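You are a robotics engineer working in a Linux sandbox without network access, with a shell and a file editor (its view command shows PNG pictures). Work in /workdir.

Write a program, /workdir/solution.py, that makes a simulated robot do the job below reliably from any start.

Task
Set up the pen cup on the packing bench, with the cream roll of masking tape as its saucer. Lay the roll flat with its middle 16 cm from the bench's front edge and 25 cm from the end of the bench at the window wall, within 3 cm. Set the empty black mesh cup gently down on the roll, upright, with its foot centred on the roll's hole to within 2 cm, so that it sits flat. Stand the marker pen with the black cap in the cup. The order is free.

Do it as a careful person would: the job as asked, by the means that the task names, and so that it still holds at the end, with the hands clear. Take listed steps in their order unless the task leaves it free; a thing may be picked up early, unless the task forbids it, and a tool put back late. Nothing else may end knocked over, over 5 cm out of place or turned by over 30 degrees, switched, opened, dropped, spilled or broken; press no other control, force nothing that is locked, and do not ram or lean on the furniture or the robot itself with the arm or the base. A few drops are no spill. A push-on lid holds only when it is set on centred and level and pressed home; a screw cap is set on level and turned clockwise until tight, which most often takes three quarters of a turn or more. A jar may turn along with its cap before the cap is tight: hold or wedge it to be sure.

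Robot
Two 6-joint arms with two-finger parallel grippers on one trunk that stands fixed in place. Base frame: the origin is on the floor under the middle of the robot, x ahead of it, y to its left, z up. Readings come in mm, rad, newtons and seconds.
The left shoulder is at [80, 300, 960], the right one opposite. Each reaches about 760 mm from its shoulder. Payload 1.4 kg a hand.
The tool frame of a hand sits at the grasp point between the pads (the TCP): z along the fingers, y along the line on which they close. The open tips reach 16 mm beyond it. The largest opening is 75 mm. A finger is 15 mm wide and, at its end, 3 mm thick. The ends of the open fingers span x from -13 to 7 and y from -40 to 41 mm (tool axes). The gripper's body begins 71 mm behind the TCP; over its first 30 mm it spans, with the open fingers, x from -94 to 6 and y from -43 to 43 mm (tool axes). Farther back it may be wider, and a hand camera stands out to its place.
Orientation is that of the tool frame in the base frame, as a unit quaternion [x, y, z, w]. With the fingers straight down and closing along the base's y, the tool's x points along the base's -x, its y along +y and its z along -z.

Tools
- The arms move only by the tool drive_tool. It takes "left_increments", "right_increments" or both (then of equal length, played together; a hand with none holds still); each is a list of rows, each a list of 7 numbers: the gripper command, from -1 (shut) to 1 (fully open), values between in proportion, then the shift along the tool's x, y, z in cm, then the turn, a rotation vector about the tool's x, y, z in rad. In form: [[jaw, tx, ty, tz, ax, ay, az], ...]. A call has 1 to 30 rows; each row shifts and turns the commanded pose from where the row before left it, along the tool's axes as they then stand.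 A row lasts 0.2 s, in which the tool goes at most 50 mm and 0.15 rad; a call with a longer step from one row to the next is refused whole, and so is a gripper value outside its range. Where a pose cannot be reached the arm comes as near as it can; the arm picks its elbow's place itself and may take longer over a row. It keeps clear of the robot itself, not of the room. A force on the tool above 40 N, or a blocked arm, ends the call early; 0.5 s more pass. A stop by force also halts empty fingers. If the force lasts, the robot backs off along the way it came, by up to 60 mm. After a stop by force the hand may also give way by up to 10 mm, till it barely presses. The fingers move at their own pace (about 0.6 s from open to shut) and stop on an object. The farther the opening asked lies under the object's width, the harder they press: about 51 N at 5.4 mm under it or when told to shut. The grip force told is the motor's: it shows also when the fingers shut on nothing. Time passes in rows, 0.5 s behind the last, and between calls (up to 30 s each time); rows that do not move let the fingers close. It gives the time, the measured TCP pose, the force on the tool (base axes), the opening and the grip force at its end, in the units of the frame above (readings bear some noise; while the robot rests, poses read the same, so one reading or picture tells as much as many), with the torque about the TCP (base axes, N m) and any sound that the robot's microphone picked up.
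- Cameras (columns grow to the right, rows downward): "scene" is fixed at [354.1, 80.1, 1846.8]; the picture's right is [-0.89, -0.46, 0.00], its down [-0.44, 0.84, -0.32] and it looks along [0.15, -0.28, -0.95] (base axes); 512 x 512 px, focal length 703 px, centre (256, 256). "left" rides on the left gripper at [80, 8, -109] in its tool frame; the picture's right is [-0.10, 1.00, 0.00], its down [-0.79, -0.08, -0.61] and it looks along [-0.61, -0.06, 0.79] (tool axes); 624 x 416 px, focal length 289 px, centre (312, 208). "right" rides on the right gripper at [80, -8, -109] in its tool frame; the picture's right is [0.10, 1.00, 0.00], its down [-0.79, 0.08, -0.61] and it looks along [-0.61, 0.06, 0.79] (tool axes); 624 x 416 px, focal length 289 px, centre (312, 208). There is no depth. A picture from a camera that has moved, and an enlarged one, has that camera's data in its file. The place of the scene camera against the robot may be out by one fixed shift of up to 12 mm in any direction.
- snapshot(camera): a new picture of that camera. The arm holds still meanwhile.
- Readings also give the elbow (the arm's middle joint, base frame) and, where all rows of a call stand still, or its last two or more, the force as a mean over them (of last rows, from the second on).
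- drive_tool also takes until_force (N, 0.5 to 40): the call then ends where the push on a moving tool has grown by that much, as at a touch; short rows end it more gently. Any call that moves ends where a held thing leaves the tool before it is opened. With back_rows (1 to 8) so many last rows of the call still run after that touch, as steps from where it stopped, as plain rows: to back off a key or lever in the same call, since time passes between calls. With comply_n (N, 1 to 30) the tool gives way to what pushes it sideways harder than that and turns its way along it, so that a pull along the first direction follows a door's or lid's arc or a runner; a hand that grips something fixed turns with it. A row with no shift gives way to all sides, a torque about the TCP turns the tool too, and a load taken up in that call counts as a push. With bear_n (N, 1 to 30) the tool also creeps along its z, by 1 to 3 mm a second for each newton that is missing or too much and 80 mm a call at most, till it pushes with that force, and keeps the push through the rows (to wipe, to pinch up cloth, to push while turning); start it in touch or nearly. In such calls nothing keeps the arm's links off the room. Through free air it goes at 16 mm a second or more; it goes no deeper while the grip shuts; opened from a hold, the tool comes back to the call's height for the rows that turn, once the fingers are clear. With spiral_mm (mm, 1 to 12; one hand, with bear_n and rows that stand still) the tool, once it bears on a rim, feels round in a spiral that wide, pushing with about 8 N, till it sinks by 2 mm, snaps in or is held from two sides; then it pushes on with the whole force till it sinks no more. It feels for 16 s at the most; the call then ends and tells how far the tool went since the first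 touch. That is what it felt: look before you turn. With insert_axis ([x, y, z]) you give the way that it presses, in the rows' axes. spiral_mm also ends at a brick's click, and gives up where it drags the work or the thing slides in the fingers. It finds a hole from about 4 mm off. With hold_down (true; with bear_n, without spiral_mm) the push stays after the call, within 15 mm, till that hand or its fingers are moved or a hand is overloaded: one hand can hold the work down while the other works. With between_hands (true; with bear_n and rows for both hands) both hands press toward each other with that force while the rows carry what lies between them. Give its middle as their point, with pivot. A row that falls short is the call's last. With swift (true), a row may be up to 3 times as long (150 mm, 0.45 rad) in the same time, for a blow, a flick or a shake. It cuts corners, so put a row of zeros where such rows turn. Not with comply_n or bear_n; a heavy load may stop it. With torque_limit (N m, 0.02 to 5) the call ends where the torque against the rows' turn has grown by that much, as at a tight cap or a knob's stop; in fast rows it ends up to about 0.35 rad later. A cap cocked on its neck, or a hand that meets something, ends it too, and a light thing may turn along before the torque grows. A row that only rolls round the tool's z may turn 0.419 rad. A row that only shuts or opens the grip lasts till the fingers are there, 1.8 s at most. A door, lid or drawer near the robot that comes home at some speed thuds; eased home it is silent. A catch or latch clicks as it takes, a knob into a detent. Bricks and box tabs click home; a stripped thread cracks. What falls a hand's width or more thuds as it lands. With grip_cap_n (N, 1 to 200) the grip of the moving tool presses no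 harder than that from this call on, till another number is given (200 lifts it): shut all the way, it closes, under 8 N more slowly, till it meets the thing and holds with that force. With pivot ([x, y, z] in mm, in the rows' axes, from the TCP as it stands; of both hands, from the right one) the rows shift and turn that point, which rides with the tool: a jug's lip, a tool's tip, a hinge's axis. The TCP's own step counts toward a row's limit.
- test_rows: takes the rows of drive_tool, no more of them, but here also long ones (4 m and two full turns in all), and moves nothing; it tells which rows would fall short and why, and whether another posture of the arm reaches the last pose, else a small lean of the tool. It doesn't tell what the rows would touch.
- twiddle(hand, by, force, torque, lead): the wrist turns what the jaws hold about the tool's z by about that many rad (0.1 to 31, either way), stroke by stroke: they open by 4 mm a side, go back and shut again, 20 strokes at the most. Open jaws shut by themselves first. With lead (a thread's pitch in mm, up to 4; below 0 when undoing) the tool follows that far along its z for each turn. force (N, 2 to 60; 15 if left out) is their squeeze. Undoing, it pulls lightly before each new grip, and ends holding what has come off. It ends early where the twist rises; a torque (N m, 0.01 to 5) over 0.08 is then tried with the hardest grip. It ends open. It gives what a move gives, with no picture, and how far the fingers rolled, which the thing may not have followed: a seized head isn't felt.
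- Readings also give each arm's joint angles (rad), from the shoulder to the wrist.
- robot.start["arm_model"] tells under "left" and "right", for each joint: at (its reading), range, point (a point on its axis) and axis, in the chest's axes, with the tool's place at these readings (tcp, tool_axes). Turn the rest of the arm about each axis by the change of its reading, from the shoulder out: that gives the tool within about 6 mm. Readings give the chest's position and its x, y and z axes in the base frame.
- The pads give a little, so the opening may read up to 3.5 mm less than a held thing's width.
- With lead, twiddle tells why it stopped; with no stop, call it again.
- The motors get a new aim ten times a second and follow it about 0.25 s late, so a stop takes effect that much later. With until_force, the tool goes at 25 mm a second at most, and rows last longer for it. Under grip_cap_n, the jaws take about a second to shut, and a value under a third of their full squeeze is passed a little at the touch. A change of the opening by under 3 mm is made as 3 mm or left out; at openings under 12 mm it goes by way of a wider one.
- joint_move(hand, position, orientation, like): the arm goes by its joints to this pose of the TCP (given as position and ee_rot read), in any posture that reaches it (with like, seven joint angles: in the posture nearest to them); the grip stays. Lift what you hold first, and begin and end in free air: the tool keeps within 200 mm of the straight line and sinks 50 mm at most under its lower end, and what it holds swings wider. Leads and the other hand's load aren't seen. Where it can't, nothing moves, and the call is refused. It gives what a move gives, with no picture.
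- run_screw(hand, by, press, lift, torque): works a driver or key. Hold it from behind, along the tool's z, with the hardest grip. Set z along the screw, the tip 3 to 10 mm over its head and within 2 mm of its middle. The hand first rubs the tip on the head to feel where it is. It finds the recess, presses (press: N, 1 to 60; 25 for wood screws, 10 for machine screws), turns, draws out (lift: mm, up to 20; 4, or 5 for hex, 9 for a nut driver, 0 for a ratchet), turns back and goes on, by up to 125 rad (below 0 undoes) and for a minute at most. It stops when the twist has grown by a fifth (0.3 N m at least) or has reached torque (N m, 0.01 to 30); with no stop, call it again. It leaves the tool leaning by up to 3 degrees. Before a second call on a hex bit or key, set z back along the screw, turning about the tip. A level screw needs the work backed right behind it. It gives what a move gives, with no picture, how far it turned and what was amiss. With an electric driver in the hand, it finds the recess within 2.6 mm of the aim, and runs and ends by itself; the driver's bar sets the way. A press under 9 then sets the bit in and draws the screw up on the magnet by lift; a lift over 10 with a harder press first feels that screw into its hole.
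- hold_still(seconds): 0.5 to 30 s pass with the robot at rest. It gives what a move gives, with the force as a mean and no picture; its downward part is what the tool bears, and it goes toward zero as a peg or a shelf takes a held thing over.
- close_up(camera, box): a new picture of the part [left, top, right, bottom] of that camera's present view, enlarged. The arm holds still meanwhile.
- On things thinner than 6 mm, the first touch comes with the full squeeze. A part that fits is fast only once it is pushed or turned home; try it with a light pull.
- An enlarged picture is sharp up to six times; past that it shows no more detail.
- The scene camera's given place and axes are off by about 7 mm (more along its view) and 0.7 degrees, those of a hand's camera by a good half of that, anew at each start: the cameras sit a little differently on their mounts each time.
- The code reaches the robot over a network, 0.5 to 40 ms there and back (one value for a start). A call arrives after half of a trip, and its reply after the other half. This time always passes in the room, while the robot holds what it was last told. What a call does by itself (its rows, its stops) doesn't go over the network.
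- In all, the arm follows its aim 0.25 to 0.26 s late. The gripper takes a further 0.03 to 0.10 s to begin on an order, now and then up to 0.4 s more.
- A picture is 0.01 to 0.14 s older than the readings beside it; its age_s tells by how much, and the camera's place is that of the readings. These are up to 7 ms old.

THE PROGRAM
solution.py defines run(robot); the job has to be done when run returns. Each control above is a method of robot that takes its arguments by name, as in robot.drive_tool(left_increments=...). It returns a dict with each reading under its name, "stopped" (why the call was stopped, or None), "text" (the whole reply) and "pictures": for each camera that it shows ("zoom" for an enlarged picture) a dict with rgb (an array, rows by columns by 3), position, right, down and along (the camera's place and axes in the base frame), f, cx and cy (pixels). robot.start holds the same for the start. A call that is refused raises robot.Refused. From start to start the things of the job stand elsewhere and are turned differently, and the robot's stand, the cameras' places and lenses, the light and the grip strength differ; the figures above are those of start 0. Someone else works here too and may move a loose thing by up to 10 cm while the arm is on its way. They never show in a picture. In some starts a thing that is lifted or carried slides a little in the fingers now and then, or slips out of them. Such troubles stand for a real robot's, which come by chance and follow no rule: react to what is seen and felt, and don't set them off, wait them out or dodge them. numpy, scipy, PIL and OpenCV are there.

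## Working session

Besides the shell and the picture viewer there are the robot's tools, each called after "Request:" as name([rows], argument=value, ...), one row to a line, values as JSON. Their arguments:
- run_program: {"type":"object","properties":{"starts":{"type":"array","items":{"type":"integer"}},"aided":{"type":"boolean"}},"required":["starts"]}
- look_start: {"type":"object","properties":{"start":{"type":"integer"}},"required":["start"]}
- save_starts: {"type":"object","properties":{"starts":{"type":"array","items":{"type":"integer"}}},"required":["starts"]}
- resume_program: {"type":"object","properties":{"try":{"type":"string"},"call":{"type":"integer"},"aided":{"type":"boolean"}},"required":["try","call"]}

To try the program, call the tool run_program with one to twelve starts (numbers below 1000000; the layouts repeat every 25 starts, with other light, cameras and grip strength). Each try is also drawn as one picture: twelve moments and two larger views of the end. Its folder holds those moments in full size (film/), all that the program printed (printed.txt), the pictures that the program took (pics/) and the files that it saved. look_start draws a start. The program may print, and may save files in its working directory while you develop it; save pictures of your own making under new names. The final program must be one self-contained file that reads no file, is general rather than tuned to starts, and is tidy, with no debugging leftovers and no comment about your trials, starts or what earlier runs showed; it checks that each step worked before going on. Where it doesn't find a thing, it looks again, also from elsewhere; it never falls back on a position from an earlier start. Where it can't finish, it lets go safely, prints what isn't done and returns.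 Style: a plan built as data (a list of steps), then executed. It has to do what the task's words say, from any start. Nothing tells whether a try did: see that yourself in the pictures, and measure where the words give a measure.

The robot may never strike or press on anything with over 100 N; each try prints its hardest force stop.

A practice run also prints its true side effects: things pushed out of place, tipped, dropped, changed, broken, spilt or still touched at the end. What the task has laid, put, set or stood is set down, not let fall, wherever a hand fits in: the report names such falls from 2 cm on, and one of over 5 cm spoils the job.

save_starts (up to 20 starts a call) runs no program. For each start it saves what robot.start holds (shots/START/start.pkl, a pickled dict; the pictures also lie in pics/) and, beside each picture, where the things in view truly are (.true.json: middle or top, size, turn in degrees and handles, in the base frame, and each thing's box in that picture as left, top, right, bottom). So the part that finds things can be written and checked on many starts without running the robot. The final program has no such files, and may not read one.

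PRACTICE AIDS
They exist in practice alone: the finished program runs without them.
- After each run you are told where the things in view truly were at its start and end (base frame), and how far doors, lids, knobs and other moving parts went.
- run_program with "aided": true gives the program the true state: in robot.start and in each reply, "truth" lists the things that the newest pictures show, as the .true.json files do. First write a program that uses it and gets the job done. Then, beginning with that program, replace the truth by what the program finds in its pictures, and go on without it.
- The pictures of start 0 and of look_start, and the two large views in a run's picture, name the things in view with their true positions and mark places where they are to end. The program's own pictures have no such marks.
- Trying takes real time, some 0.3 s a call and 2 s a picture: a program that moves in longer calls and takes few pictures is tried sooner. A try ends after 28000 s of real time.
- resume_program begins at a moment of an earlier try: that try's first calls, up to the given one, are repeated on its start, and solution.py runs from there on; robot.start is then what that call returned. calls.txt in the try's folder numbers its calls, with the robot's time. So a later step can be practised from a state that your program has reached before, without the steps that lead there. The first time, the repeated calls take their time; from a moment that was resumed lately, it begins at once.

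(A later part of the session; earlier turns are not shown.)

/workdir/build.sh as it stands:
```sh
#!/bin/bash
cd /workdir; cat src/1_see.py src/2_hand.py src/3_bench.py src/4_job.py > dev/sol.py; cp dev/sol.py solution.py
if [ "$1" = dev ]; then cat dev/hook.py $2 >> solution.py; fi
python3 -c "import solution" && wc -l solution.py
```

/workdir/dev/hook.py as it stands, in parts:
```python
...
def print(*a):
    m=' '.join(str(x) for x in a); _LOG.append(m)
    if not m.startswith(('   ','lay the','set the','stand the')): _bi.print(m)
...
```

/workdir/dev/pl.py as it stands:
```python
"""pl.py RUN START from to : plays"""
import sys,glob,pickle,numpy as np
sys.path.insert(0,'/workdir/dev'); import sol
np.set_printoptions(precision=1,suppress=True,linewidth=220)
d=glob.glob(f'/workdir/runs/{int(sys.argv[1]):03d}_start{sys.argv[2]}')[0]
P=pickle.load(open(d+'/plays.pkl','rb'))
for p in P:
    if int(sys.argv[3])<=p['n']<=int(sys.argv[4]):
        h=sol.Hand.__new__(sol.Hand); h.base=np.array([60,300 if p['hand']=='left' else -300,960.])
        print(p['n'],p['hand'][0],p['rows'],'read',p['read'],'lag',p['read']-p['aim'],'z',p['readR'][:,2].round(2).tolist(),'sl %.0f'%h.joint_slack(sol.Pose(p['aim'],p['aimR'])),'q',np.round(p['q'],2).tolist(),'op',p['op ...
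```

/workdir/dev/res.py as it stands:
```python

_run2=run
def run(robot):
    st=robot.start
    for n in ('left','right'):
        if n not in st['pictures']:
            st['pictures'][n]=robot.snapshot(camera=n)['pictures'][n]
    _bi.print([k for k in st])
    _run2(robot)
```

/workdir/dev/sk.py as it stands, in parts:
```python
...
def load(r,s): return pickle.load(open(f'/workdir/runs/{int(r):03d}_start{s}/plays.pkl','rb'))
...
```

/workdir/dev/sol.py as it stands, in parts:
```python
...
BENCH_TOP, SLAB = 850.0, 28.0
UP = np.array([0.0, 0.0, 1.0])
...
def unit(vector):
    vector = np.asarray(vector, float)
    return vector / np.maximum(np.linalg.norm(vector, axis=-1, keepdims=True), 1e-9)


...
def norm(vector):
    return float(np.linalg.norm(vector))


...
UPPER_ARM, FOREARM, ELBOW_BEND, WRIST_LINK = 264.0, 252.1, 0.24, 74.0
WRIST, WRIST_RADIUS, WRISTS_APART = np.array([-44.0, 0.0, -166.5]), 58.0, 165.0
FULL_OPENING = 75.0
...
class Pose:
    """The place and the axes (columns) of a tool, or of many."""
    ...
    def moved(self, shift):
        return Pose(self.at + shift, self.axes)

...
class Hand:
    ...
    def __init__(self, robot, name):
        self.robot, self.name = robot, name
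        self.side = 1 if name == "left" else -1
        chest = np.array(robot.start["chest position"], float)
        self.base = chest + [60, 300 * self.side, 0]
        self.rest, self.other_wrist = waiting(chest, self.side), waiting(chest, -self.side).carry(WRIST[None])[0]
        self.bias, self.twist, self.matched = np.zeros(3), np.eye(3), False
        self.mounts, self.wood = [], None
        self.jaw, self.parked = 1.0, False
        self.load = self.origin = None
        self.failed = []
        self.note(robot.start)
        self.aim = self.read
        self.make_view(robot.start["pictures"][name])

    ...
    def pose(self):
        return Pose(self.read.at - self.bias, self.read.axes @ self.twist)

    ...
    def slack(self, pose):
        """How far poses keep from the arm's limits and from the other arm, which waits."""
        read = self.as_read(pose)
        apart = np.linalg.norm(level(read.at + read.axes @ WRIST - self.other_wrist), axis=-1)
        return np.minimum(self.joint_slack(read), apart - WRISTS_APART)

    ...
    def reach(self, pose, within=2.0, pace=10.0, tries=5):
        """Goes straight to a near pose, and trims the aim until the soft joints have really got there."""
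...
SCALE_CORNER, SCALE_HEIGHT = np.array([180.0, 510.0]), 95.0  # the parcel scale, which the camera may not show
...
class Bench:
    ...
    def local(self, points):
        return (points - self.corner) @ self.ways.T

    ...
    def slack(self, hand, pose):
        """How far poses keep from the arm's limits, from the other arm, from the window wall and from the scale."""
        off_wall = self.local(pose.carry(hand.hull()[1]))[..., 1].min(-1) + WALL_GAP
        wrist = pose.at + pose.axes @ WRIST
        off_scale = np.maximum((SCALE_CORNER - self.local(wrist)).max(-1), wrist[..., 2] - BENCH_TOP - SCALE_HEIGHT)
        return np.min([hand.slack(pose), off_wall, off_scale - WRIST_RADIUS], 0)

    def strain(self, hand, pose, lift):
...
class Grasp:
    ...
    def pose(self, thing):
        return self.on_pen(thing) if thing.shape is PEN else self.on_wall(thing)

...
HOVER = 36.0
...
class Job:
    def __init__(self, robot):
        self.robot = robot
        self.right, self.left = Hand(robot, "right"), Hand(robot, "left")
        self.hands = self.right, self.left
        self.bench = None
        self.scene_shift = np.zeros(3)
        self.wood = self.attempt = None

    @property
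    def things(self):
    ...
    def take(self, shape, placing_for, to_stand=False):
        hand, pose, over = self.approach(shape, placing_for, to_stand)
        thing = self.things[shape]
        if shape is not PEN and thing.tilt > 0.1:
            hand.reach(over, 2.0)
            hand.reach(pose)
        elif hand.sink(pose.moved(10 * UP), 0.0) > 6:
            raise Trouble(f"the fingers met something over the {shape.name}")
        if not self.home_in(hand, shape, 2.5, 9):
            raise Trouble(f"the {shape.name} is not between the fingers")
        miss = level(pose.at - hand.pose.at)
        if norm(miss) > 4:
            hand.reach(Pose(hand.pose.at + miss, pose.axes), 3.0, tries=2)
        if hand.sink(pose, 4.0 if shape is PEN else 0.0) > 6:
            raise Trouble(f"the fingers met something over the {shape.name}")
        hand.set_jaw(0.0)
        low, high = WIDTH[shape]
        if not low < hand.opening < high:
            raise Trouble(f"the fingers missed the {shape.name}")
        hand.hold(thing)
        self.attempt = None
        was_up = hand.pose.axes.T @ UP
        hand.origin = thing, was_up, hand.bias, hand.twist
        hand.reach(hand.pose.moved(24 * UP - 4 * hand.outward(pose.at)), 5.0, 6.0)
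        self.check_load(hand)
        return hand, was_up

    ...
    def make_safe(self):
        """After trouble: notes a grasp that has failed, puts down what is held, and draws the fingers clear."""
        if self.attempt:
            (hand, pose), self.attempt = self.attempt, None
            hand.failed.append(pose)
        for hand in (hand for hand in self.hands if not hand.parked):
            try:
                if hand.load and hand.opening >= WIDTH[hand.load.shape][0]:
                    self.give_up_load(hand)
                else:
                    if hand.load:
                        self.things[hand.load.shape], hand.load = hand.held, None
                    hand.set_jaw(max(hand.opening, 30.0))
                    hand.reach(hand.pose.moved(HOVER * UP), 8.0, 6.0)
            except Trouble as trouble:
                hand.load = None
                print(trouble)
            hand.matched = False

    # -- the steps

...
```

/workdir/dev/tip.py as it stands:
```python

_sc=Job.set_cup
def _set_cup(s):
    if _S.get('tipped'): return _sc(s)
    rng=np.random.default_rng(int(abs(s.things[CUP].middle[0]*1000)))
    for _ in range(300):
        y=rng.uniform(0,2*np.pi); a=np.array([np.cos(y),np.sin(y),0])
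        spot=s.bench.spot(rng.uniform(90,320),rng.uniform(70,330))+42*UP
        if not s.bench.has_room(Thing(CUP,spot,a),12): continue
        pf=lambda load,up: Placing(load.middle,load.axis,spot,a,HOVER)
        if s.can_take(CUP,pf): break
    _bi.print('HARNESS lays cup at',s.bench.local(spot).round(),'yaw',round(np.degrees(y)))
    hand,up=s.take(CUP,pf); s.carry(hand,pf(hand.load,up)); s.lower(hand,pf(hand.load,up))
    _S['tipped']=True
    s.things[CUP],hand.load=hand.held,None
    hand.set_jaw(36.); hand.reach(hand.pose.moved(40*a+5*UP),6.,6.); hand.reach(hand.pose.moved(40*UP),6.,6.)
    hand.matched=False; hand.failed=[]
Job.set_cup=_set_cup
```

```bash
cd /workdir && python3 - <<'E'
import sys,pickle,numpy as np
sys.path.insert(0,'dev'); import sol
np.set_printoptions(precision=0,suppress=True,linewidth=220)
P=pickle.load(open('runs/031_start73/plays.pkl','rb'))
for p in P:
    if p['hand']=='left' and (60<=p['n']<=145):
        w=p['read']+p['readR']@sol.WRIST-[-6,11,3]
        loc=w-[299.4,-315.7,850]
        if loc[0]>150: print(p['n'],'wrist',loc,'lag',p['read']-p['aim'],'Fz',p['force'][2],'q',np.round(p['q'],2).tolist())
E
grep -n 'choose\|HARNESS\|set_jaw' runs/031_start73/log.txt | cut -c1-100 | head -30
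```

```text
60 wrist [207. 268. 230.] lag [ 0.  1. -3.] Fz -1.2 q [0.65, 0.97, 0.0, 0.8, 0.31, 1.54, -0.03]
62 wrist [206. 269. 217.] lag [  1.   1. -10.] Fz 0.5 q [0.65, 0.96, 0.0, 0.88, 0.24, 1.54, -0.04]
63 wrist [206. 269. 217.] lag [  1.   1. -10.] Fz 0.8 q [0.65, 0.96, 0.0, 0.89, 0.23, 1.55, -0.04]
64 wrist [202. 271. 228.] lag [ -3.   3. -26.] Fz -2.9 q [0.65, 0.94, 0.0, 0.86, 0.31, 1.55, -0.04]
65 wrist [202. 271. 245.] lag [ -2.   3. -21.] Fz -0.4 q [0.65, 0.93, 0.0, 0.82, 0.32, 1.55, -0.03]
66 wrist [202. 272. 239.] lag [ -3.   3. -24.] Fz -2.7 q [0.65, 0.93, 0.0, 0.85, 0.3, 1.55, -0.03]
68 wrist [306. 459. 168.] lag [ -0.  -0. -13.] Fz -1.1 q [0.26, 1.04, 0.0, 0.89, 0.24, 0.82, 1.33]
69 wrist [307. 460. 170.] lag [ -2.  -1. -20.] Fz -3.2 q [0.26, 1.04, 0.0, 0.89, 0.23, 0.79, 1.35]
70 wrist [308. 461. 172.] lag [ -2.  -1. -25.] Fz -3.8 q [0.26, 1.04, 0.0, 0.89, 0.22, 0.79, 1.35]
71 wrist [307. 461. 180.] lag [ -1.  -1. -19.] Fz -1.3 q [0.26, 1.02, 0.0, 0.88, 0.22, 0.79, 1.35]
72 wrist [307. 461. 178.] lag [ -1.  -1. -16.] Fz -1.5 q [0.26, 1.02, 0.0, 0.9, 0.21, 0.79, 1.35]
73 wrist [306. 461. 172.] lag [ -1.  -1. -10.] Fz 1.1 q [0.26, 1.02, 0.0, 0.92, 0.18, 0.79, 1.35]
74 wrist [305. 462. 162.] lag [-1. -0. -8.] Fz 0.5 q [0.26, 1.02, 0.0, 0.96, 0.13, 0.79, 1.36]
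75 wrist [305. 462. 159.] lag [-1. -0.  2.] Fz 0.0 q [0.26, 1.03, 0.0, 0.97, 0.12, 0.8, 1.35]
76 wrist [305. 462. 145.] lag [-2. -0.  0.] Fz 0.4 q [0.26, 1.04, 0.0, 1.0, 0.08, 0.8, 1.35]
77 wrist [306. 461. 139.] lag [-1. -1. -3.] Fz -1.0 q [0.26, 1.06, 0.0, 0.99, 0.08, 0.79, 1.35]
78 wrist [306. 461. 139.] lag [-2. -1. -1.] Fz 0.8 q [0.26, 1.06, 0.0, 0.99, 0.08, 0.79, 1.35]
79 wrist [306. 461. 137.] lag [-1. -0. -1.] Fz -0.1 q [0.26, 1.06, 0.0, 0.99, 0.08, 0.79, 1.35]
80 wrist [307. 461. 133.] lag [-1. -0. -4.] Fz 0.2 q [0.26, 1.07, 0.0, 0.99, 0.08, 0.79, 1.35]
81 wrist [307. 461. 134.] lag [ 0. -1. -1.] Fz 0.0 q [0.26, 1.07, 0.0, 0.99, 0.06, 0.79, 1.36]
82 wrist [329. 493. 144.] lag [ 0. -3.  6.] Fz 0.2 q [0.2, 1.15, 0.0, 0.79, 0.2, 0.74, 1.32]
83 wrist [330. 495. 140.] lag [-0. -2.  8.] Fz 1.4 q [0.19, 1.16, 0.0, 0.79, 0.21, 0.73, 1.31]
84 wrist [330. 495. 168.] lag [-0. -2. -6.] Fz -1.2 q [0.19, 1.15, 0.0, 0.67, 0.35, 0.73, 1.31]
85 wrist [330. 495. 175.] lag [ -1.  -2. -11.] Fz -0.7 q [0.19, 1.15, 0.0, 0.65, 0.37, 0.73, 1.3]
95 wrist [273. 557. 187.] lag [-0.  3.  4.] Fz 0.6 q [0.09, 0.76, 0.0, 1.41, -0.3, 0.48, 1.35]
98 wrist [349. 501. 131.] lag [ 3.  2. 36.] Fz 5.4 q [0.18, 1.25, 0.0, 0.74, -0.22, 0.52, 1.38]
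99 wrist [351. 500. 130.] lag [ 8.  3. 72.] Fz 9.6 q [0.18, 1.27, 0.0, 0.7, -0.2, 0.52, 1.39]
100 wrist [351. 500. 130.] lag [ 8.  3. 71.] Fz 9.5 q [0.18, 1.27, 0.0, 0.7, -0.2, 0.52, 1.39]
101 wrist [350. 500. 132.] lag [ 7.  3. 37.] Fz 2.7 q [0.18, 1.26, 0.0, 0.71, -0.19, 0.52, 1.39]
110 wrist [268. 540. 193.] lag [-3.  2.  2.] Fz -1.7 q [0.13, 0.74, 0.0, 1.35, 0.01, 0.62, 1.25]
113 wrist [336. 491. 131.] lag [ 1.  2. 12.] Fz 2.9 q [0.2, 1.19, 0.0, 0.78, 0.06, 0.67, 1.31]
114 wrist [337. 490. 128.] lag [ 3.  3. 21.] Fz 3.1 q [0.2, 1.2, 0.0, 0.78, 0.06, 0.68, 1.31]
115 wrist [337. 489. 128.] lag [ 7.  3. 30.] Fz 2.1 q [0.2, 1.2, 0.0, 0.78, 0.04, 0.68, 1.31]
117 wrist [336. 489. 127.] lag [10.  2. 39.] Fz 4.3 q [0.2, 1.2, 0.0, 0.77, 0.05, 0.68, 1.31]
118 wrist [336. 489. 127.] lag [10.  3. 38.] Fz 4.5 q [0.2, 1.2, 0.0, 0.77, 0.05, 0.68, 1.31]
119 wrist [334. 489. 128.] lag [ 3.  2. -1.] Fz -0.9 q [0.2, 1.2, 0.0, 0.76, 0.15, 0.68, 1.31]
120 wrist [338. 489. 157.] lag [ 2.  2. -8.] Fz -0.6 q [0.2, 1.19, 0.0, 0.67, 0.2, 0.67, 1.31]
129 wrist [254. 517. 220.] lag [1. 4. 2.] Fz -0.8 q [0.18, 0.7, 0.0, 1.29, 0.26, 0.84, 1.23]
132 wrist [322. 473. 160.] lag [ 2.  2. 15.] Fz 2.7 q [0.23, 1.13, 0.0, 0.75, 0.3, 0.9, 1.27]
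133 wrist [323. 471. 140.] lag [2. 2. 9.] Fz 0.6 q [0.24, 1.16, 0.0, 0.76, 0.28, 0.9, 1.28]
134 wrist [322. 470. 139.] lag [2. 2. 0.] Fz -0.9 q [0.24, 1.16, 0.0, 0.77, 0.28, 0.9, 1.28]
135 wrist [322. 470. 139.] lag [ 1.  1. -8.] Fz -0.6 q [0.24, 1.16, 0.0, 0.77, 0.28, 0.9, 1.29]
136 wrist [322. 471. 141.] lag [  0.   1. -13.] Fz -2.1 q [0.24, 1.16, 0.0, 0.76, 0.3, 0.9, 1.28]
137 wrist [323. 472. 145.] lag [  0.   2. -15.] Fz -2.7 q [0.24, 1.15, 0.0, 0.76, 0.3, 0.9, 1.28]
139 wrist [320. 472. 153.] lag [  1.   1. -10.] Fz 1.1 q [0.24, 1.13, 0.0, 0.78, 0.29, 0.9, 1.28]
140 wrist [319. 474. 150.] lag [ 1.  1. -7.] Fz -0.8 q [0.23, 1.12, 0.0, 0.8, 0.27, 0.9, 1.28]
141 wrist [320. 473. 149.] lag [ 1.  1. -7.] Fz -0.4 q [0.23, 1.12, 0.0, 0.81, 0.27, 0.9, 1.28]
142 wrist [304. 455. 147.] lag [  0.   3. -10.] Fz -0.6 q [0.27, 1.06, 0.0, 0.94, 0.19, 0.94, 1.31]
143 wrist [304. 454. 148.] lag [  0.   4. -11.] Fz -1.5 q [0.27, 1.06, 0.0, 0.94, 0.19, 0.93, 1.31]
145 wrist [304. 454. 148.] lag [ -0.   3. -10.] Fz -0.2 q [0.27, 1.06, 0.0, 0.94, 0.19, 0.93, 1.31]
15:   [10 t6] choose: right tilt 30 turn 30 side 1
22:   [14 t12] choose: right tilt 30 turn 30 side 1
29:   [26 t24] set_jaw: 0 -> 18.7
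53:   [52 t50] choose: left tilt 62 turn 310 side -1
54:   [52 t50] choose: left tilt 62 turn 310 side -1
61:   [56 t60] choose: left tilt 60 turn 320 side -1
68:   [63 t69] set_jaw: 0 -> 7.0
92:   [93 t103] choose: left tilt 56 turn 330 side -1
99:   [97 t116] choose: left tilt 56 turn 330 side -1
119:   [108 t130] choose: left tilt 62 turn 340 side -1
126:   [112 t141] choose: left tilt 62 turn 340 side -1
148:   [127 t158] choose: left tilt 70 turn 350 side -1
155:   [131 t169] choose: left tilt 72 turn 350 side -1
161:   [145 t184] set_jaw: 0 -> 2.6
186:   [172 t215] choose: left tilt 10 turn 0 side 1
187:   [172 t215] choose: left tilt 10 turn 0 side 1
194:   [176 t222] choose: left tilt 10 turn 0 side 1
201:   [187 t232] set_jaw: 0 -> 15.6
```

```bash
cd /workdir && python3 - <<'E'
import sys; sys.path.insert(0,'dev'); from ed import *
sub(B,'''        off_scale = np.maximum((SCALE_CORNER - self.local(wrist)).max(-1), wrist[..., 2] - BENCH_TOP - SCALE_HEIGHT)
        return np.min([hand.slack(pose), off_wall, off_scale - WRIST_RADIUS], 0)
''','''        beside = np.linalg.norm(np.maximum(SCALE_CORNER - self.local(wrist), 0), axis=-1)
        off_scale = np.hypot(beside, np.maximum(wrist[..., 2] - BENCH_TOP - SCALE_HEIGHT, 0)) - WRIST_RADIUS
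        return np.min([hand.slack(pose), off_wall, off_scale], 0)
''')
sub(H,'''-166.5]), 58.0, 165.0''','''-166.5]), 42.0, 165.0''')
E
./build.sh dev dev/res.py;  python3 dev/flie.py 40 | tail -1
```

```text
1630 solution.py
ok 27 40
```

Request:
resume_program(try="031_start73", call=87, aided=true)

```text
start 73: the program ran to its end; ended at 189 s after 81 calls; force stops 0; side effects: pen pot tipped; picture: runs/034_start73/film.png
truly, at the start (base frame, mm): masking tape middle [337.0, -169.0, 862.0], turned 180.0 degrees; pen pot middle [620.0, -78.0, 899.0], turned -129.0 degrees; marker pen middle [341.0, 81.0, 859.0], turned -95.0 degrees; parcel scale tare button middle [506.0, 340.0, 914.0], slid to -0.0 (shut 0.0, open 2.0); pick-up card middle [430.0, 130.0, 850.0], turned -86.0 degrees; rubber stamp middle [590.0, 150.0, 889.0], turned -82.0 degrees; parcel scale middle [705.0, 400.0, 1060.0], turned -90.0 degrees; tape dispenser middle [750.0, -180.0, 886.0], turned 0.0 degrees; ink pad middle [754.0, 130.0, 857.0], turned -90.0 degrees
truly, at the end (base frame, mm): masking tape middle [455.0, -51.0, 862.0], turned -176.0 degrees; pen pot middle [515.0, 94.0, 890.0], turned -63.0 degrees; marker pen middle [341.0, 81.0, 859.0], turned -95.0 degrees; parcel scale tare button middle [506.0, 340.0, 914.0], slid to -0.0 (shut 0.0, open 2.0); pick-up card middle [430.0, 130.0, 850.0], turned -86.0 degrees; rubber stamp middle [590.0, 150.0, 889.0], turned -82.0 degrees; parcel scale middle [705.0, 400.0, 1060.0], turned -90.0 degrees
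truly, parts that move: parcel scale tare button slides from 0 (shut) to 2 (open) mm: -0 at the start, -0 to -0 on the way, -0 at the end; ink pad lid turns from 0 (shut) to 170 (open) degrees: 170 at the start, 170 to 170 on the way, 170 at the end
['stopped', 'text', 't', 'left_position', 'left_ee_rot', 'left_wrist_force', 'left_moment', 'left_opening', 'left_finger_force', 'left_joint angles', 'left_elbow', 'right_position', 'right_ee_rot', 'right_wrist_force', 'right_moment', 'right_opening', 'right_finger_force', 'right_joint angles', 'right_elbow', 'chest position', 'chest axes', 'taken', 'truth', 'pictures', 'arm_model']
the cup has been moved by 15 mm
the cup is not between the fingers
no hand can take the cup where it is
no hand can take the cup where it is
no hand can take the cup where it is
no hand can take the cup where it is
no hand can take the cup where it is
no hand can take the cup where it is
not done: set the cup on the roll
not done: stand the pen in the cup
cpu 50.2 calls 79 pics 60
```

```bash
cd /workdir && grep -v '^      v[0-9]* \(search\|refine\) \(roll\|pen\)' runs/034_start73/log.txt | cut -c1-200 | sed -n 10,42p; python3 dev/pl.py 034 73 0 32 | cut -c1-150
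```

```text
   [12 t105] survey: corner [ 299.3 -315.9] -0.4 dz -12.0 cup [302.6 272.6] z890 t90 roll [163.4 248.2] z862 t0 pen [ 50.8 378.9] z859 t90 stands False TRUE roll[455, -51, 862]t0 cup[595, -27, 890]t90
set the cup on the roll
   [12 t105] choose: left tilt 72 turn 350 side -1
      v13 refine cup d[-0.1 -0.2 -0.1] q0.99 s1.00
   [16 t117] recheck: saw pen cup roll
      v12 search cup [599.5 -32.2 889.9] [0.62, 0.79, 0.03] q0.94 s0.76
   [16 t117] match: left cup d[-4.3 13.2 -0.1] 1.6deg bias [-4.1 13.3 -0.1] twist [ 0.  -0.1 -0.1] mounts 2
   [16 t117] choose: left tilt 70 turn 350 side -1
      v14 search cup [600.6 -46.8 889.9] [0.61, 0.79, 0.02] q0.84 s0.54
   [19 t121] match: left cup d[-3.2 -1.4 -0.1] 1.5deg bias [-7.6 12.2 -0.2] twist [-0.   0.2  0.1] mounts 3
   [24 t126] reach: miss [ 0.  -0.   6.6] [-0.  -0.5 -0.1] lag [0.7 4.  1.7]
   ** TRUE MOVE pen pot [595.0, -27.0, 890.0] yaw -38.0 -> [580.0, -15.0, 889.0] yaw 136.0 call 24 tag None
      v15 search cup [592.6 -35.9 890.9] [0.67, 0.74, 0.02] q0.70 s0.59
the cup has been moved by 15 mm
the cup is not between the fingers
   ** TRUE MOVE pen pot [585.0, -20.0, 893.0] yaw 144.0 -> [515.0, 94.0, 890.0] yaw -63.0 call 29 tag survey
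      v16 search cup [466.4 -66.  894.2] [0.0, -0.0, 1.0] q0.61 s1.00
      v17 search cup [473.2 -55.5 852.2] [0.08, 0.05, 1.0] q0.47 s1.00
      v17 search cup [470.9 -55.6 839.3] [-0.0, 0.0, 1.0] q0.40 s1.00
      v16 search cup [467.1 -80.  900. ] [0.03, -0.32, 0.95] q0.67 s1.00
      v18 search cup [468.6 -76.  879.6] [0.01, -0.36, 0.93] q0.42 s1.00
      v18 search cup [468.3 -65.3 883.9] [0.0, -0.0, 1.0] q0.39 s1.00
      v16 search cup [525.5  78.6 880. ] [0.9, 0.44, -0.0] q0.98 s1.00
      v19 search cup [525.3  78.2 881.2] [0.9, 0.44, -0.01] q0.93 s1.00
      v19 search cup [525.2  78.  881.9] [0.9, 0.44, -0.01] q0.89 s1.00
   [36 t136] survey: corner [ 299.3 -315.9] -0.4 dz -12.0 cup [221.9 392.7] z890 t90 roll [163.4 248.2] z862 t0 pen [ 50.8 378.9] z859 t90 stands False TRUE roll[455, -51, 862]t0 cup[515, 94, 890]t90 
set the cup on the roll
   [36 t136] choose: left tilt 80 turn 330 side -1
      v23 refine cup d[-0.2  0.  -0.1] q0.97 s1.00
   [40 t146] recheck: saw pen cup roll
      v22 search cup [524.5  78.5 885.7] [0.9, 0.43, 0.03] q0.95 s0.68
   [40 t146] match: left cup d[ 0.6  3.3 -4.3] 1.8deg bias [-6.3 15.3 -4.5] twist [ 0.  -0.3 -0.2] mounts 5
no hand can take the cup where it is
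1 r 1 read [ 309.7 -291.  1004. ] lag [-0.  -0.9 -1.1] z [0.47, 0.02, -0.88] sl 37 q [0.04, -0.37, 0.0, 2.06, 0.96, 1.57, 0.0] op 74.9 Fz -1.4 ([341.0
2 l 1 read [ 276.5  424.1 1005.7] lag [-0.4 -0.   0.6] z [0.42, 0.24, -0.88] sl 37 q [-0.52, -0.38, 0.0, 2.06, 0.96, 1.57, 0.0] op 74.9 Fz 2.0 ([341.0
13 l 2 read [ 275.8  423.9 1005.1] lag [-1.1 -0.2  0. ] z [0.41, 0.24, -0.88] sl 37 q [-0.52, -0.38, 0.0, 2.06, 0.96, 1.57, 0.0] op 39.8 Fz 1.4 ([341.
14 l 18 read [591.2  49.9 995. ] lag [-1.4  4.5 -1.2] z [0.48, -0.75, -0.46] sl 71 q [0.2, 0.7, 0.0, 1.32, 0.19, 0.88, 1.28] op 39.8 Fz -0.4 ([341.0, 
17 l 10 read [661.7  24.2 931.3] lag [2.3 5.1 6.7] z [0.46, -0.77, -0.44] sl 15 q [0.22, 1.18, 0.0, 0.72, 0.31, 0.85, 1.29] op 39.8 Fz 0.7 ([341.0, 81
18 l 1 read [658.9  20.4 921.4] lag [1.8 6.5 3.5] z [0.44, -0.78, -0.45] sl 15 q [0.22, 1.19, 0.0, 0.72, 0.29, 0.84, 1.29] op 39.8 Fz 1.6 ([341.0, 81.
20 l 1 read [654.6  17.8 908.4] lag [  0.6   6.2 -12.7] z [0.43, -0.78, -0.45] sl 18 q [0.22, 1.18, 0.0, 0.78, 0.25, 0.84, 1.32] op 39.8 Fz -2.9 ([341
21 l 4 read [655.3  17.1 920. ] lag [  0.    5.3 -17.2] z [0.44, -0.78, -0.44] sl 18 q [0.23, 1.17, 0.0, 0.78, 0.26, 0.84, 1.31] op 39.8 Fz -1.4 ([341
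22 l 1 read [656.4  17.2 930.5] lag [  0.6   4.5 -11.2] z [0.45, -0.78, -0.43] sl 19 q [0.23, 1.15, 0.0, 0.78, 0.25, 0.85, 1.31] op 39.8 Fz -2.2 ([341
23 l 1 read [656.   17.5 930.9] lag [ 0.7  4.  -4.9] z [0.45, -0.78, -0.44] sl 18 q [0.23, 1.15, 0.0, 0.78, 0.26, 0.85, 1.3] op 39.8 Fz -2.0 ([341.0, 
24 l 1 read [655.9  18.  931.1] lag [0.7 4.  1.7] z [0.45, -0.78, -0.44] sl 19 q [0.22, 1.15, 0.0, 0.78, 0.26, 0.85, 1.3] op 39.8 Fz 0.3 ([341.0, 81.0
25 l 5 read [639.9  -0.5 909.8] lag [  1.    6.3 -13. ] z [0.44, -0.78, -0.45] sl 31 q [0.26, 1.11, 0.0, 0.93, 0.16, 0.88, 1.34] op 39.8 Fz -1.3 ([341
26 l 2 read [639.2  -4.4 923.4] lag [  0.6   4.7 -14.2] z [0.45, -0.78, -0.44] sl 30 q [0.27, 1.08, 0.0, 0.94, 0.15, 0.89, 1.35] op 39.8 Fz -1.9 ([341
28 l 2 read [639.2  -4.5 923.4] lag [  0.6   4.6 -14.2] z [0.45, -0.78, -0.44] sl 30 q [0.27, 1.08, 0.0, 0.94, 0.15, 0.89, 1.35] op 39.8 Fz -1.2 ([341
29 l 9 read [638.6  -5.  953. ] lag [  0.    4.1 -20.6] z [0.44, -0.78, -0.45] sl 23 q [0.27, 1.06, 0.0, 0.86, 0.27, 0.89, 1.35] op 39.8 Fz -2.4 ([341
30 l 21 read [ 277.9  424.  1004.9] lag [ 1.  -0.1 -0.2] z [0.42, 0.24, -0.88] sl 37 q [-0.52, -0.37, 0.0, 2.06, 0.96, 1.57, 0.0] op 39.8 Fz 4.3 ([341
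```

View /workdir/runs/034_start73/film.png

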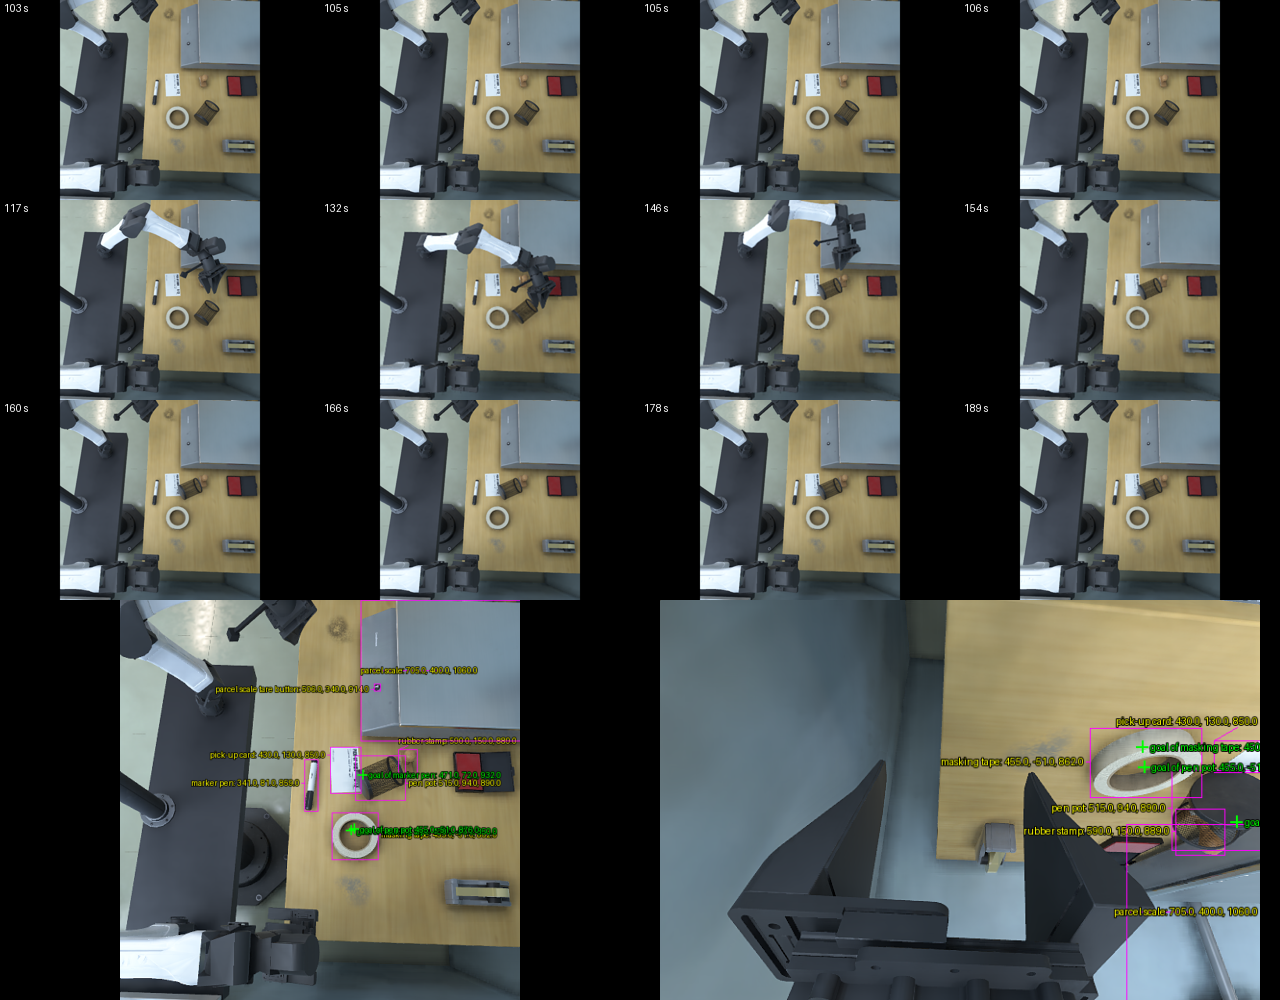

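```bash
cd /workdir; python3 - <<'E'
import sys; sys.path.insert(0,'dev'); from ed import *
sub(J,'''            hand.reach(over, 2.0)
            hand.reach(pose)
''','''            hand.way_out = unit(over.at - pose.at)
            for at in np.linspace(over.at, pose.at, 6):
                hand.reach(Pose(at, pose.axes), 2.5)
''')
sub(J,'''        self.attempt = None
        was_up = hand.pose.axes.T @ UP
''','''        self.attempt, hand.way_out = None, UP
        was_up = hand.pose.axes.T @ UP
''')
sub(J,'''                    hand.reach(hand.pose.moved(HOVER * UP), 8.0, 6.0)
''','''                    hand.reach(hand.pose.moved(HOVER * hand.way_out), 8.0, 6.0)
''')
sub(J,'''            hand.matched = False

''','''            hand.matched, hand.way_out = False, UP

''')
sub(H,'''        self.failed = []
''','''        self.failed, self.way_out = [], UP
''')
E
./build.sh dev dev/res.py
```

```text
1631 solution.py
```

Request:
resume_program(try="031_start73", call=87, aided=true)

```text
start 73: the program ran to its end; ended at 247 s after 128 calls; force stops 0; side effects: none; picture: runs/035_start73/film.png
truly, at the start (base frame, mm): masking tape middle [337.0, -169.0, 862.0], turned 180.0 degrees; pen pot middle [620.0, -78.0, 899.0], turned -129.0 degrees; marker pen middle [341.0, 81.0, 859.0], turned -95.0 degrees; parcel scale tare button middle [506.0, 340.0, 914.0], slid to -0.0 (shut 0.0, open 2.0); pick-up card middle [430.0, 130.0, 850.0], turned -86.0 degrees; rubber stamp middle [590.0, 150.0, 889.0], turned -82.0 degrees; parcel scale middle [705.0, 400.0, 1060.0], turned -90.0 degrees; tape dispenser middle [750.0, -180.0, 886.0], turned 0.0 degrees; ink pad middle [754.0, 130.0, 857.0], turned -90.0 degrees
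truly, at the end (base frame, mm): masking tape middle [455.0, -51.0, 862.0], turned -176.0 degrees; pen pot middle [466.0, -57.0, 924.0], turned -153.0 degrees; marker pen middle [485.0, -66.0, 946.0], turned 155.0 degrees; parcel scale tare button middle [506.0, 340.0, 914.0], slid to -0.0 (shut 0.0, open 2.0); pick-up card middle [430.0, 130.0, 850.0], turned -86.0 degrees; rubber stamp middle [590.0, 150.0, 889.0], turned -82.0 degrees; parcel scale middle [705.0, 400.0, 1060.0], turned -90.0 degrees
truly, parts that move: parcel scale tare button slides from 0 (shut) to 2 (open) mm: -0 at the start, -0 to -0 on the way, -0 at the end; ink pad lid turns from 0 (shut) to 170 (open) degrees: 170 at the start, 170 to 170 on the way, 170 at the end
['stopped', 'text', 't', 'left_position', 'left_ee_rot', 'left_wrist_force', 'left_moment', 'left_opening', 'left_finger_force', 'left_joint angles', 'left_elbow', 'right_position', 'right_ee_rot', 'right_wrist_force', 'right_moment', 'right_opening', 'right_finger_force', 'right_joint angles', 'right_elbow', 'chest position', 'chest axes', 'taken', 'truth', 'pictures', 'arm_model']
all done
cpu 30.4 calls 126 pics 45
```

```bash
cd /workdir; ./build.sh dev dev/tip.py
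```

```text
1640 solution.py
```

Request:
run_program(starts=[50,51,53,55,61,63], aided=true)

```text
start 50: the program ran to its end; ended at 259 s after 232 calls; force stops 0; side effects: none; picture: runs/036_start50/film.png
truly, at the start (base frame, mm): masking tape middle [522.0, -182.0, 862.0], turned -156.0 degrees; pen pot middle [665.0, -205.0, 899.0], turned 38.0 degrees; marker pen middle [406.0, -24.0, 859.0], turned -87.0 degrees; pick-up card middle [530.0, 130.0, 850.0], turned -86.0 degrees; rubber stamp middle [690.0, 150.0, 889.0], turned -82.0 degrees; top drawer middle [611.0, 30.0, 641.0], slid to 0.0 (shut 0.0, open 328.0); parcel scale middle [805.0, 400.0, 1060.0], turned -90.0 degrees
truly, at the end (base frame, mm): masking tape middle [556.0, -50.0, 862.0], turned -143.0 degrees; pen pot middle [562.0, -47.0, 924.0], turned 87.0 degrees; marker pen middle [578.0, -39.0, 945.0], turned -140.0 degrees; pick-up card middle [530.0, 130.0, 850.0], turned -86.0 degrees
truly, parts that move: top drawer slides from 0 (shut) to 328 (open) mm: 0 at the start, 0 to 0 on the way, 0 at the end; parcel scale tare button slides from 0 (shut) to 2 (open) mm: -0 at the start, -0 to -0 on the way, -0 at the end; ink pad lid turns from 0 (shut) to 170 (open) degrees: 170 at the start, 170 to 170 on the way, 170 at the end; second drawer slides from 0 (shut) to 328 (open) mm: 0 at the start, 0 to 0 on the way, 0 at the end
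HARNESS lays cup at [271. 321.] yaw 139
the cup has been moved by 52 mm
all done
cpu 36.8 calls 232 pics 74

start 51: the program ran to its end; ended at 245 s after 212 calls; force stops 0; side effects: none; picture: runs/036_start51/film.png
truly, at the start (base frame, mm): masking tape middle [393.0, -219.0, 862.0], turned -79.0 degrees; pen pot middle [655.0, -268.0, 899.0], turned -34.0 degrees; marker pen middle [382.0, -38.0, 859.0], turned 95.0 degrees; parcel scale tare button middle [556.0, 290.0, 914.0], slid to -0.0 (shut 0.0, open 2.0); pick-up card middle [480.0, 80.0, 850.0], turned -86.0 degrees; rubber stamp middle [640.0, 100.0, 889.0], turned -82.0 degrees; parcel scale middle [755.0, 350.0, 1060.0], turned -90.0 degrees; top drawer middle [561.0, -20.0, 641.0], slid to 0.0 (shut 0.0, open 328.0)
truly, at the end (base frame, mm): masking tape middle [503.0, -101.0, 862.0], turned -70.0 degrees; pen pot middle [512.0, -100.0, 924.0], turned -27.0 degrees; marker pen middle [530.0, -96.0, 946.0], turned -172.0 degrees; parcel scale tare button middle [556.0, 290.0, 914.0], slid to -0.0 (shut 0.0, open 2.0); pick-up card middle [480.0, 80.0, 850.0], turned -86.0 degrees
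truly, parts that move: parcel scale tare button slides from 0 (shut) to 2 (open) mm: -0 at the start, -0 to -0 on the way, -0 at the end; top drawer slides from 0 (shut) to 328 (open) mm: 0 at the start, 0 to 0 on the way, 0 at the end; ink pad lid turns from 0 (shut) to 170 (open) degrees: 170 at the start, 170 to 170 on the way, 170 at the end; second drawer slides from 0 (shut) to 328 (open) mm: 0 at the start, 0 to 0 on the way, 0 at the end
HARNESS lays cup at [158.  80.] yaw 45
the right hand doesn't get where it is sent
all done
cpu 32.7 calls 212 pics 61

start 53: the program ran to its end; ended at 306 s after 260 calls; force stops 0; side effects: none; picture: runs/036_start53/film.png
truly, at the start (base frame, mm): masking tape middle [517.0, -199.0, 862.0], turned -42.0 degrees; pen pot middle [705.0, -50.0, 899.0], turned -156.0 degrees; marker pen middle [434.0, 21.0, 859.0], turned 104.0 degrees; pick-up card middle [530.0, 130.0, 850.0], turned -86.0 degrees; rubber stamp middle [690.0, 150.0, 889.0], turned -82.0 degrees; top drawer middle [611.0, 30.0, 641.0], slid to 0.0 (shut 0.0, open 328.0); parcel scale middle [805.0, 400.0, 1060.0], turned -90.0 degrees
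truly, at the end (base frame, mm): masking tape middle [558.0, -50.0, 862.0], turned -18.0 degrees; pen pot middle [565.0, -56.0, 924.0], turned -163.0 degrees; marker pen middle [581.0, -70.0, 947.0], turned -60.0 degrees; parcel scale tare button middle [606.0, 340.0, 914.0], slid to -0.0 (shut 0.0, open 2.0); pick-up card middle [530.0, 130.0, 850.0], turned -86.0 degrees
truly, parts that move: top drawer slides from 0 (shut) to 328 (open) mm: 0 at the start, 0 to 0 on the way, 0 at the end; parcel scale tare button slides from 0 (shut) to 2 (open) mm: -0 at the start, -0 to -0 on the way, -0 at the end; ink pad lid turns from 0 (shut) to 170 (open) degrees: 170 at the start, 170 to 170 on the way, 170 at the end; second drawer slides from 0 (shut) to 328 (open) mm: 0 at the start, 0 to 0 on the way, 0 at the end
the roll has been moved by 56 mm
HARNESS lays cup at [107.  80.] yaw 255
the right hand was stopped: stopped in row 4 (right hand): the held thing left the tool; the commanded pose is now the measured one
the right hand was stopped: stopped in row 16 (right hand): the held thing left the tool; the commanded pose is now the measured one
all done
cpu 43.9 calls 260 pics 85

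start 55: the program ran to its end; ended at 335 s after 300 calls; force stops 0; side effects: none; picture: runs/036_start55/film.png
truly, at the start (base frame, mm): masking tape middle [529.0, -244.0, 862.0], turned -68.0 degrees; pen pot middle [710.0, -66.0, 899.0], turned -152.0 degrees; marker pen middle [420.0, 47.0, 859.0], turned -114.0 degrees; pick-up card middle [530.0, 130.0, 850.0], turned -86.0 degrees; rubber stamp middle [690.0, 150.0, 889.0], turned -82.0 degrees; top drawer middle [611.0, 30.0, 641.0], slid to 0.0 (shut 0.0, open 328.0); parcel scale middle [805.0, 400.0, 1060.0], turned -90.0 degrees
truly, at the end (base frame, mm): masking tape middle [551.0, -48.0, 862.0], turned -49.0 degrees; pen pot middle [557.0, -48.0, 924.0], turned 176.0 degrees; marker pen middle [650.0, -44.0, 860.0], turned -65.0 degrees; pick-up card middle [530.0, 130.0, 850.0], turned -86.0 degrees
truly, parts that move: top drawer slides from 0 (shut) to 328 (open) mm: 0 at the start, 0 to 0 on the way, 0 at the end; ink pad lid turns from 0 (shut) to 170 (open) degrees: 170 at the start, 170 to 170 on the way, 170 at the end; parcel scale tare button slides from 0 (shut) to 2 (open) mm: -0 at the start, -0 to -0 on the way, -0 at the end; second drawer slides from 0 (shut) to 328 (open) mm: 0 at the start, 0 to 0 on the way, 0 at the end
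HARNESS lays cup at [109. 120.] yaw 244
the pen can't be put aside
the pen can't be put aside
the pen can't be put aside
the pen can't be put aside
the pen can't be put aside
the pen can't be put aside
not done: stand the pen in the cup
cpu 63.3 calls 300 pics 108

start 61: the program ran to its end; ended at 230 s after 191 calls; force stops 0; side effects: none; picture: runs/036_start61/film.png
truly, at the start (base frame, mm): masking tape middle [499.0, -211.0, 862.0], turned 12.0 degrees; pen pot middle [684.0, -85.0, 899.0], turned 152.0 degrees; marker pen middle [387.0, -82.0, 859.0], turned 99.0 degrees; pick-up card middle [480.0, 130.0, 850.0], turned -86.0 degrees; rubber stamp middle [640.0, 150.0, 889.0], turned -82.0 degrees; parcel scale middle [755.0, 400.0, 1060.0], turned -90.0 degrees; top drawer middle [561.0, 30.0, 641.0], slid to 0.0 (shut 0.0, open 328.0); tape dispenser middle [800.0, -180.0, 886.0], turned 0.0 degrees
truly, at the end (base frame, mm): masking tape middle [503.0, -49.0, 862.0], turned 24.0 degrees; pen pot middle [506.0, -59.0, 924.0], turned 160.0 degrees; marker pen middle [519.0, -74.0, 946.0], turned 106.0 degrees; pick-up card middle [480.0, 130.0, 850.0], turned -86.0 degrees
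truly, parts that move: top drawer slides from 0 (shut) to 328 (open) mm: 0 at the start, 0 to 0 on the way, 0 at the end; parcel scale tare button slides from 0 (shut) to 2 (open) mm: -0 at the start, -0 to -0 on the way, -0 at the end; ink pad lid turns from 0 (shut) to 170 (open) degrees: 170 at the start, 170 to 170 on the way, 170 at the end; second drawer slides from 0 (shut) to 328 (open) mm: 0 at the start, 0 to 0 on the way, 0 at the end
HARNESS lays cup at [139.  78.] yaw 238
all done
cpu 35.3 calls 191 pics 61

start 63: the program ran to its end; ended at 266 s after 228 calls; force stops 0; side effects: none; picture: runs/036_start63/film.png
truly, at the start (base frame, mm): masking tape middle [448.0, -249.0, 862.0], turned -155.0 degrees; pen pot middle [691.0, -153.0, 899.0], turned -8.0 degrees; marker pen middle [410.0, -66.0, 859.0], turned -85.0 degrees; parcel scale tare button middle [606.0, 290.0, 914.0], slid to -0.0 (shut 0.0, open 2.0); pick-up card middle [530.0, 80.0, 850.0], turned -86.0 degrees; rubber stamp middle [690.0, 100.0, 889.0], turned -82.0 degrees; parcel scale middle [805.0, 350.0, 1060.0], turned -90.0 degrees; calculator middle [539.0, 15.0, 600.0], turned -60.0 degrees
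truly, at the end (base frame, mm): masking tape middle [555.0, -98.0, 862.0], turned -136.0 degrees; pen pot middle [567.0, -96.0, 924.0], turned 22.0 degrees; marker pen middle [585.0, -94.0, 946.0], turned -179.0 degrees; parcel scale tare button middle [606.0, 290.0, 914.0], slid to -0.0 (shut 0.0, open 2.0)
truly, parts that move: parcel scale tare button slides from 0 (shut) to 2 (open) mm: -0 at the start, -0 to -0 on the way, -0 at the end; top drawer slides from 0 (shut) to 328 (open) mm: 0 at the start, 0 to 0 on the way, 0 at the end; ink pad lid turns from 0 (shut) to 170 (open) degrees: 170 at the start, 170 to 170 on the way, 170 at the end; second drawer slides from 0 (shut) to 328 (open) mm: 0 at the start, 0 to 0 on the way, 0 at the end
the roll has been moved by 64 mm
HARNESS lays cup at [ 92. 138.] yaw 304
the right hand doesn't get where it is sent
the right hand doesn't get where it is sent
all done
cpu 34.3 calls 228 pics 65
```

```bash
cd /workdir; awk '/^stand the pen/{c++} c==1' runs/036_start55/log.txt | grep -v 'search roll\|refine roll' | cut -c1-230 | head -50
```

```text
stand the pen in the cup
   [128 t147] choose: left tilt 10 turn 0 side 1
   [128 t147] choose: left tilt 10 turn 0 side 1
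      v45 refine cup d[-0.7  0.  -0. ] q0.72 s1.00
      v45 refine pen d[0. 0. 0.] q0.00 s0.00
      v45 search pen [515.3  59.6 858.8] [-1.0, -0.07, 0.0] q0.46 s0.83
   [132 t155] recheck: saw cup roll
      v44 search pen [418.9  44.4 856. ] [-0.47, -0.88, -0.0] q1.00 s0.81
      v46 refine cup d[-0.6  0.  -0. ] q0.71 s1.00
      v46 refine pen d[-0.5 -0.1 -0. ] q0.95 s1.00
   [134 t159] recheck: saw cup pen roll
   [134 t159] match: left pen d[-5.6  9.  -3. ] 3.6deg bias [-3.1  8.8 -3. ] twist [ 0.6 -0.  -3.5] mounts 2
   [135 t162] choose: left tilt 10 turn 0 side 1
      v47 search pen [425.2  38.  858.3] [-0.41, -0.91, -0.0] q1.00 s0.76
   [137 t164] match: left pen d[ 0.7  2.5 -0.7] 0.3deg bias [-2.6 11.4 -3.8] twist [ 0.6 -0.  -3.3] mounts 3
   [141 t169] sink: miss [ 0.6 -1.1  0.8] [-0.2  0.1 -0.2] lag [ 0.8 -2.4  6.5] F 2.2
      v48 search pen [423.4  35.2 859.6] [-0.42, -0.91, 0.01] q1.00 s0.72
   [142 t169] match: left pen d[-1.  -0.3  0.6] 0.6deg bias [-3.7 11.1 -3.2] twist [ 0.5 -0.  -3.2] mounts 4
   [146 t172] sink: miss [ 0.5 -0.4  0.8] [-0.2  0.1 -0.1] lag [ 1.  -2.5  6.8] F 1.5
   [147 t173] set_jaw: 0 -> 15.5
      v49 search pen [424.1  36.  881.3] [-0.42, -0.91, -0.04] q1.00 s0.49
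   [150 t177] check_load: [47.4 -0.1 21.3] [0.977, 0.008, 0.211] tilt 92.4 err [ 2.4 -0.1 -1.7] open 15.5 TRUE roll[555, -49, 862]t0 cup[564, -50, 924]t0 pen[420, 48, 883]t5
      v50 refine cup d[-0.7  0.  -0. ] q0.71 s1.00
   [151 t177] recheck: saw cup
      v51 search pen [496.7  -5.5 959.3] [-0.33, 0.16, -0.93] q0.66 s0.54
   [153 t182] check_load: [50.8  1.5 33.6] [0.97, 0.033, 0.242] tilt 158.4 err [-10.9  10.3   7.3] open 15.5 TRUE roll[555, -49, 862]t0 cup[564, -50, 924]t0 pen[506, -4, 952]t92
      v52 search cup [575.8 -66.9 930.2] [-0.02, 0.0, 1.0] q0.89 s0.65
   [154 t182] match: left cup d[10.6 -4.1  6.2] 1.1deg bias [5.2 7.2 1.5] twist [ 0.8  0.9 -3.7] mounts 4
      v53 search pen [ 489.8   -2.7 1066.4] [-0.17, 0.08, -0.98] q0.27 s0.43
      v53 search pen [ 518.3  -26.  1072.4] [0.13, -0.17, -0.98] q0.51 s0.62
   [156 t185] check_load: [50.8  1.5 33.6] [0.97, 0.033, 0.242] tilt 168.2 err [-20.2  13.8  -1.4] open 15.5 TRUE roll[555, -49, 862]t0 cup[564, -50, 924]t0 pen[515, -12, 1070]t102
   ** TRUE MOVE pen pot [559.0, -49.0, 924.0] yaw -169.0 -> [532.0, -47.0, 912.0] yaw -159.0 call 165 tag None
   [179 t210] sink: miss [-1.   0.6  0.1] [-0.3 -0.5  0. ] lag [-1.  -0.   3.3] F 0.7
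   release marker pen fell [ 53.  25. -86.]
      v54 search cup [560.1 -60.3 923.5] [0.0, 0.0, 1.0] q0.42 s1.00
      v55 search cup [557.3 -62.3 937.6] [-0.01, -0.02, 1.0] q0.35 s1.00
      v55 search cup [556.7 -61.7 943.9] [-0.0, 0.0, 1.0] q0.36 s1.00
      v54 search cup [531.8 -58.6 909.9] [-0.57, 0.03, 0.82] q0.75 s1.00
      v56 search cup [534.9 -58.9 907.2] [-0.76, 0.07, 0.65] q0.85 s1.00
      v56 search cup [537.9 -59.2 907. ] [-0.99, 0.12, 0.0] q0.33 s1.00
      v54 search pen [652.6 -56.  857.1] [0.43, -0.91, 0.0] q1.00 s1.00
      v58 search pen [653.9 -55.9 852.2] [0.42, -0.91, 0.02] q1.00 s1.00
      v58 search pen [653.7 -55.9 853. ] [0.43, -0.9, -0.0] q1.00 s1.00
   [189 t222] survey: corner [ 390.2 -308. ] -0.6 dz 4.4 cup [142.1 250.5] z907 t50 roll [163.4 249. ] z862 t0 pen [259.6 254.8] z859 t90 stands False TRUE roll[554, -49, 862]t0 cup[532, -47, 912]t50 pen[650, -44, 860]t54
set the cup on the roll
   [189 t222] choose: right tilt 38 turn 70 side 1
      v60 refine cup d[ 0.2 -0.  -0.1] q0.90 s1.00
      v60 refine pen d[-0.3 -0.1 -0. ] q1.00 s1.00
   [193 t230] recheck: saw cup pen roll
      v59 search cup [533.  -54.8 909.4] [-0.75, 0.08, 0.65] q0.70 s0.73
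```

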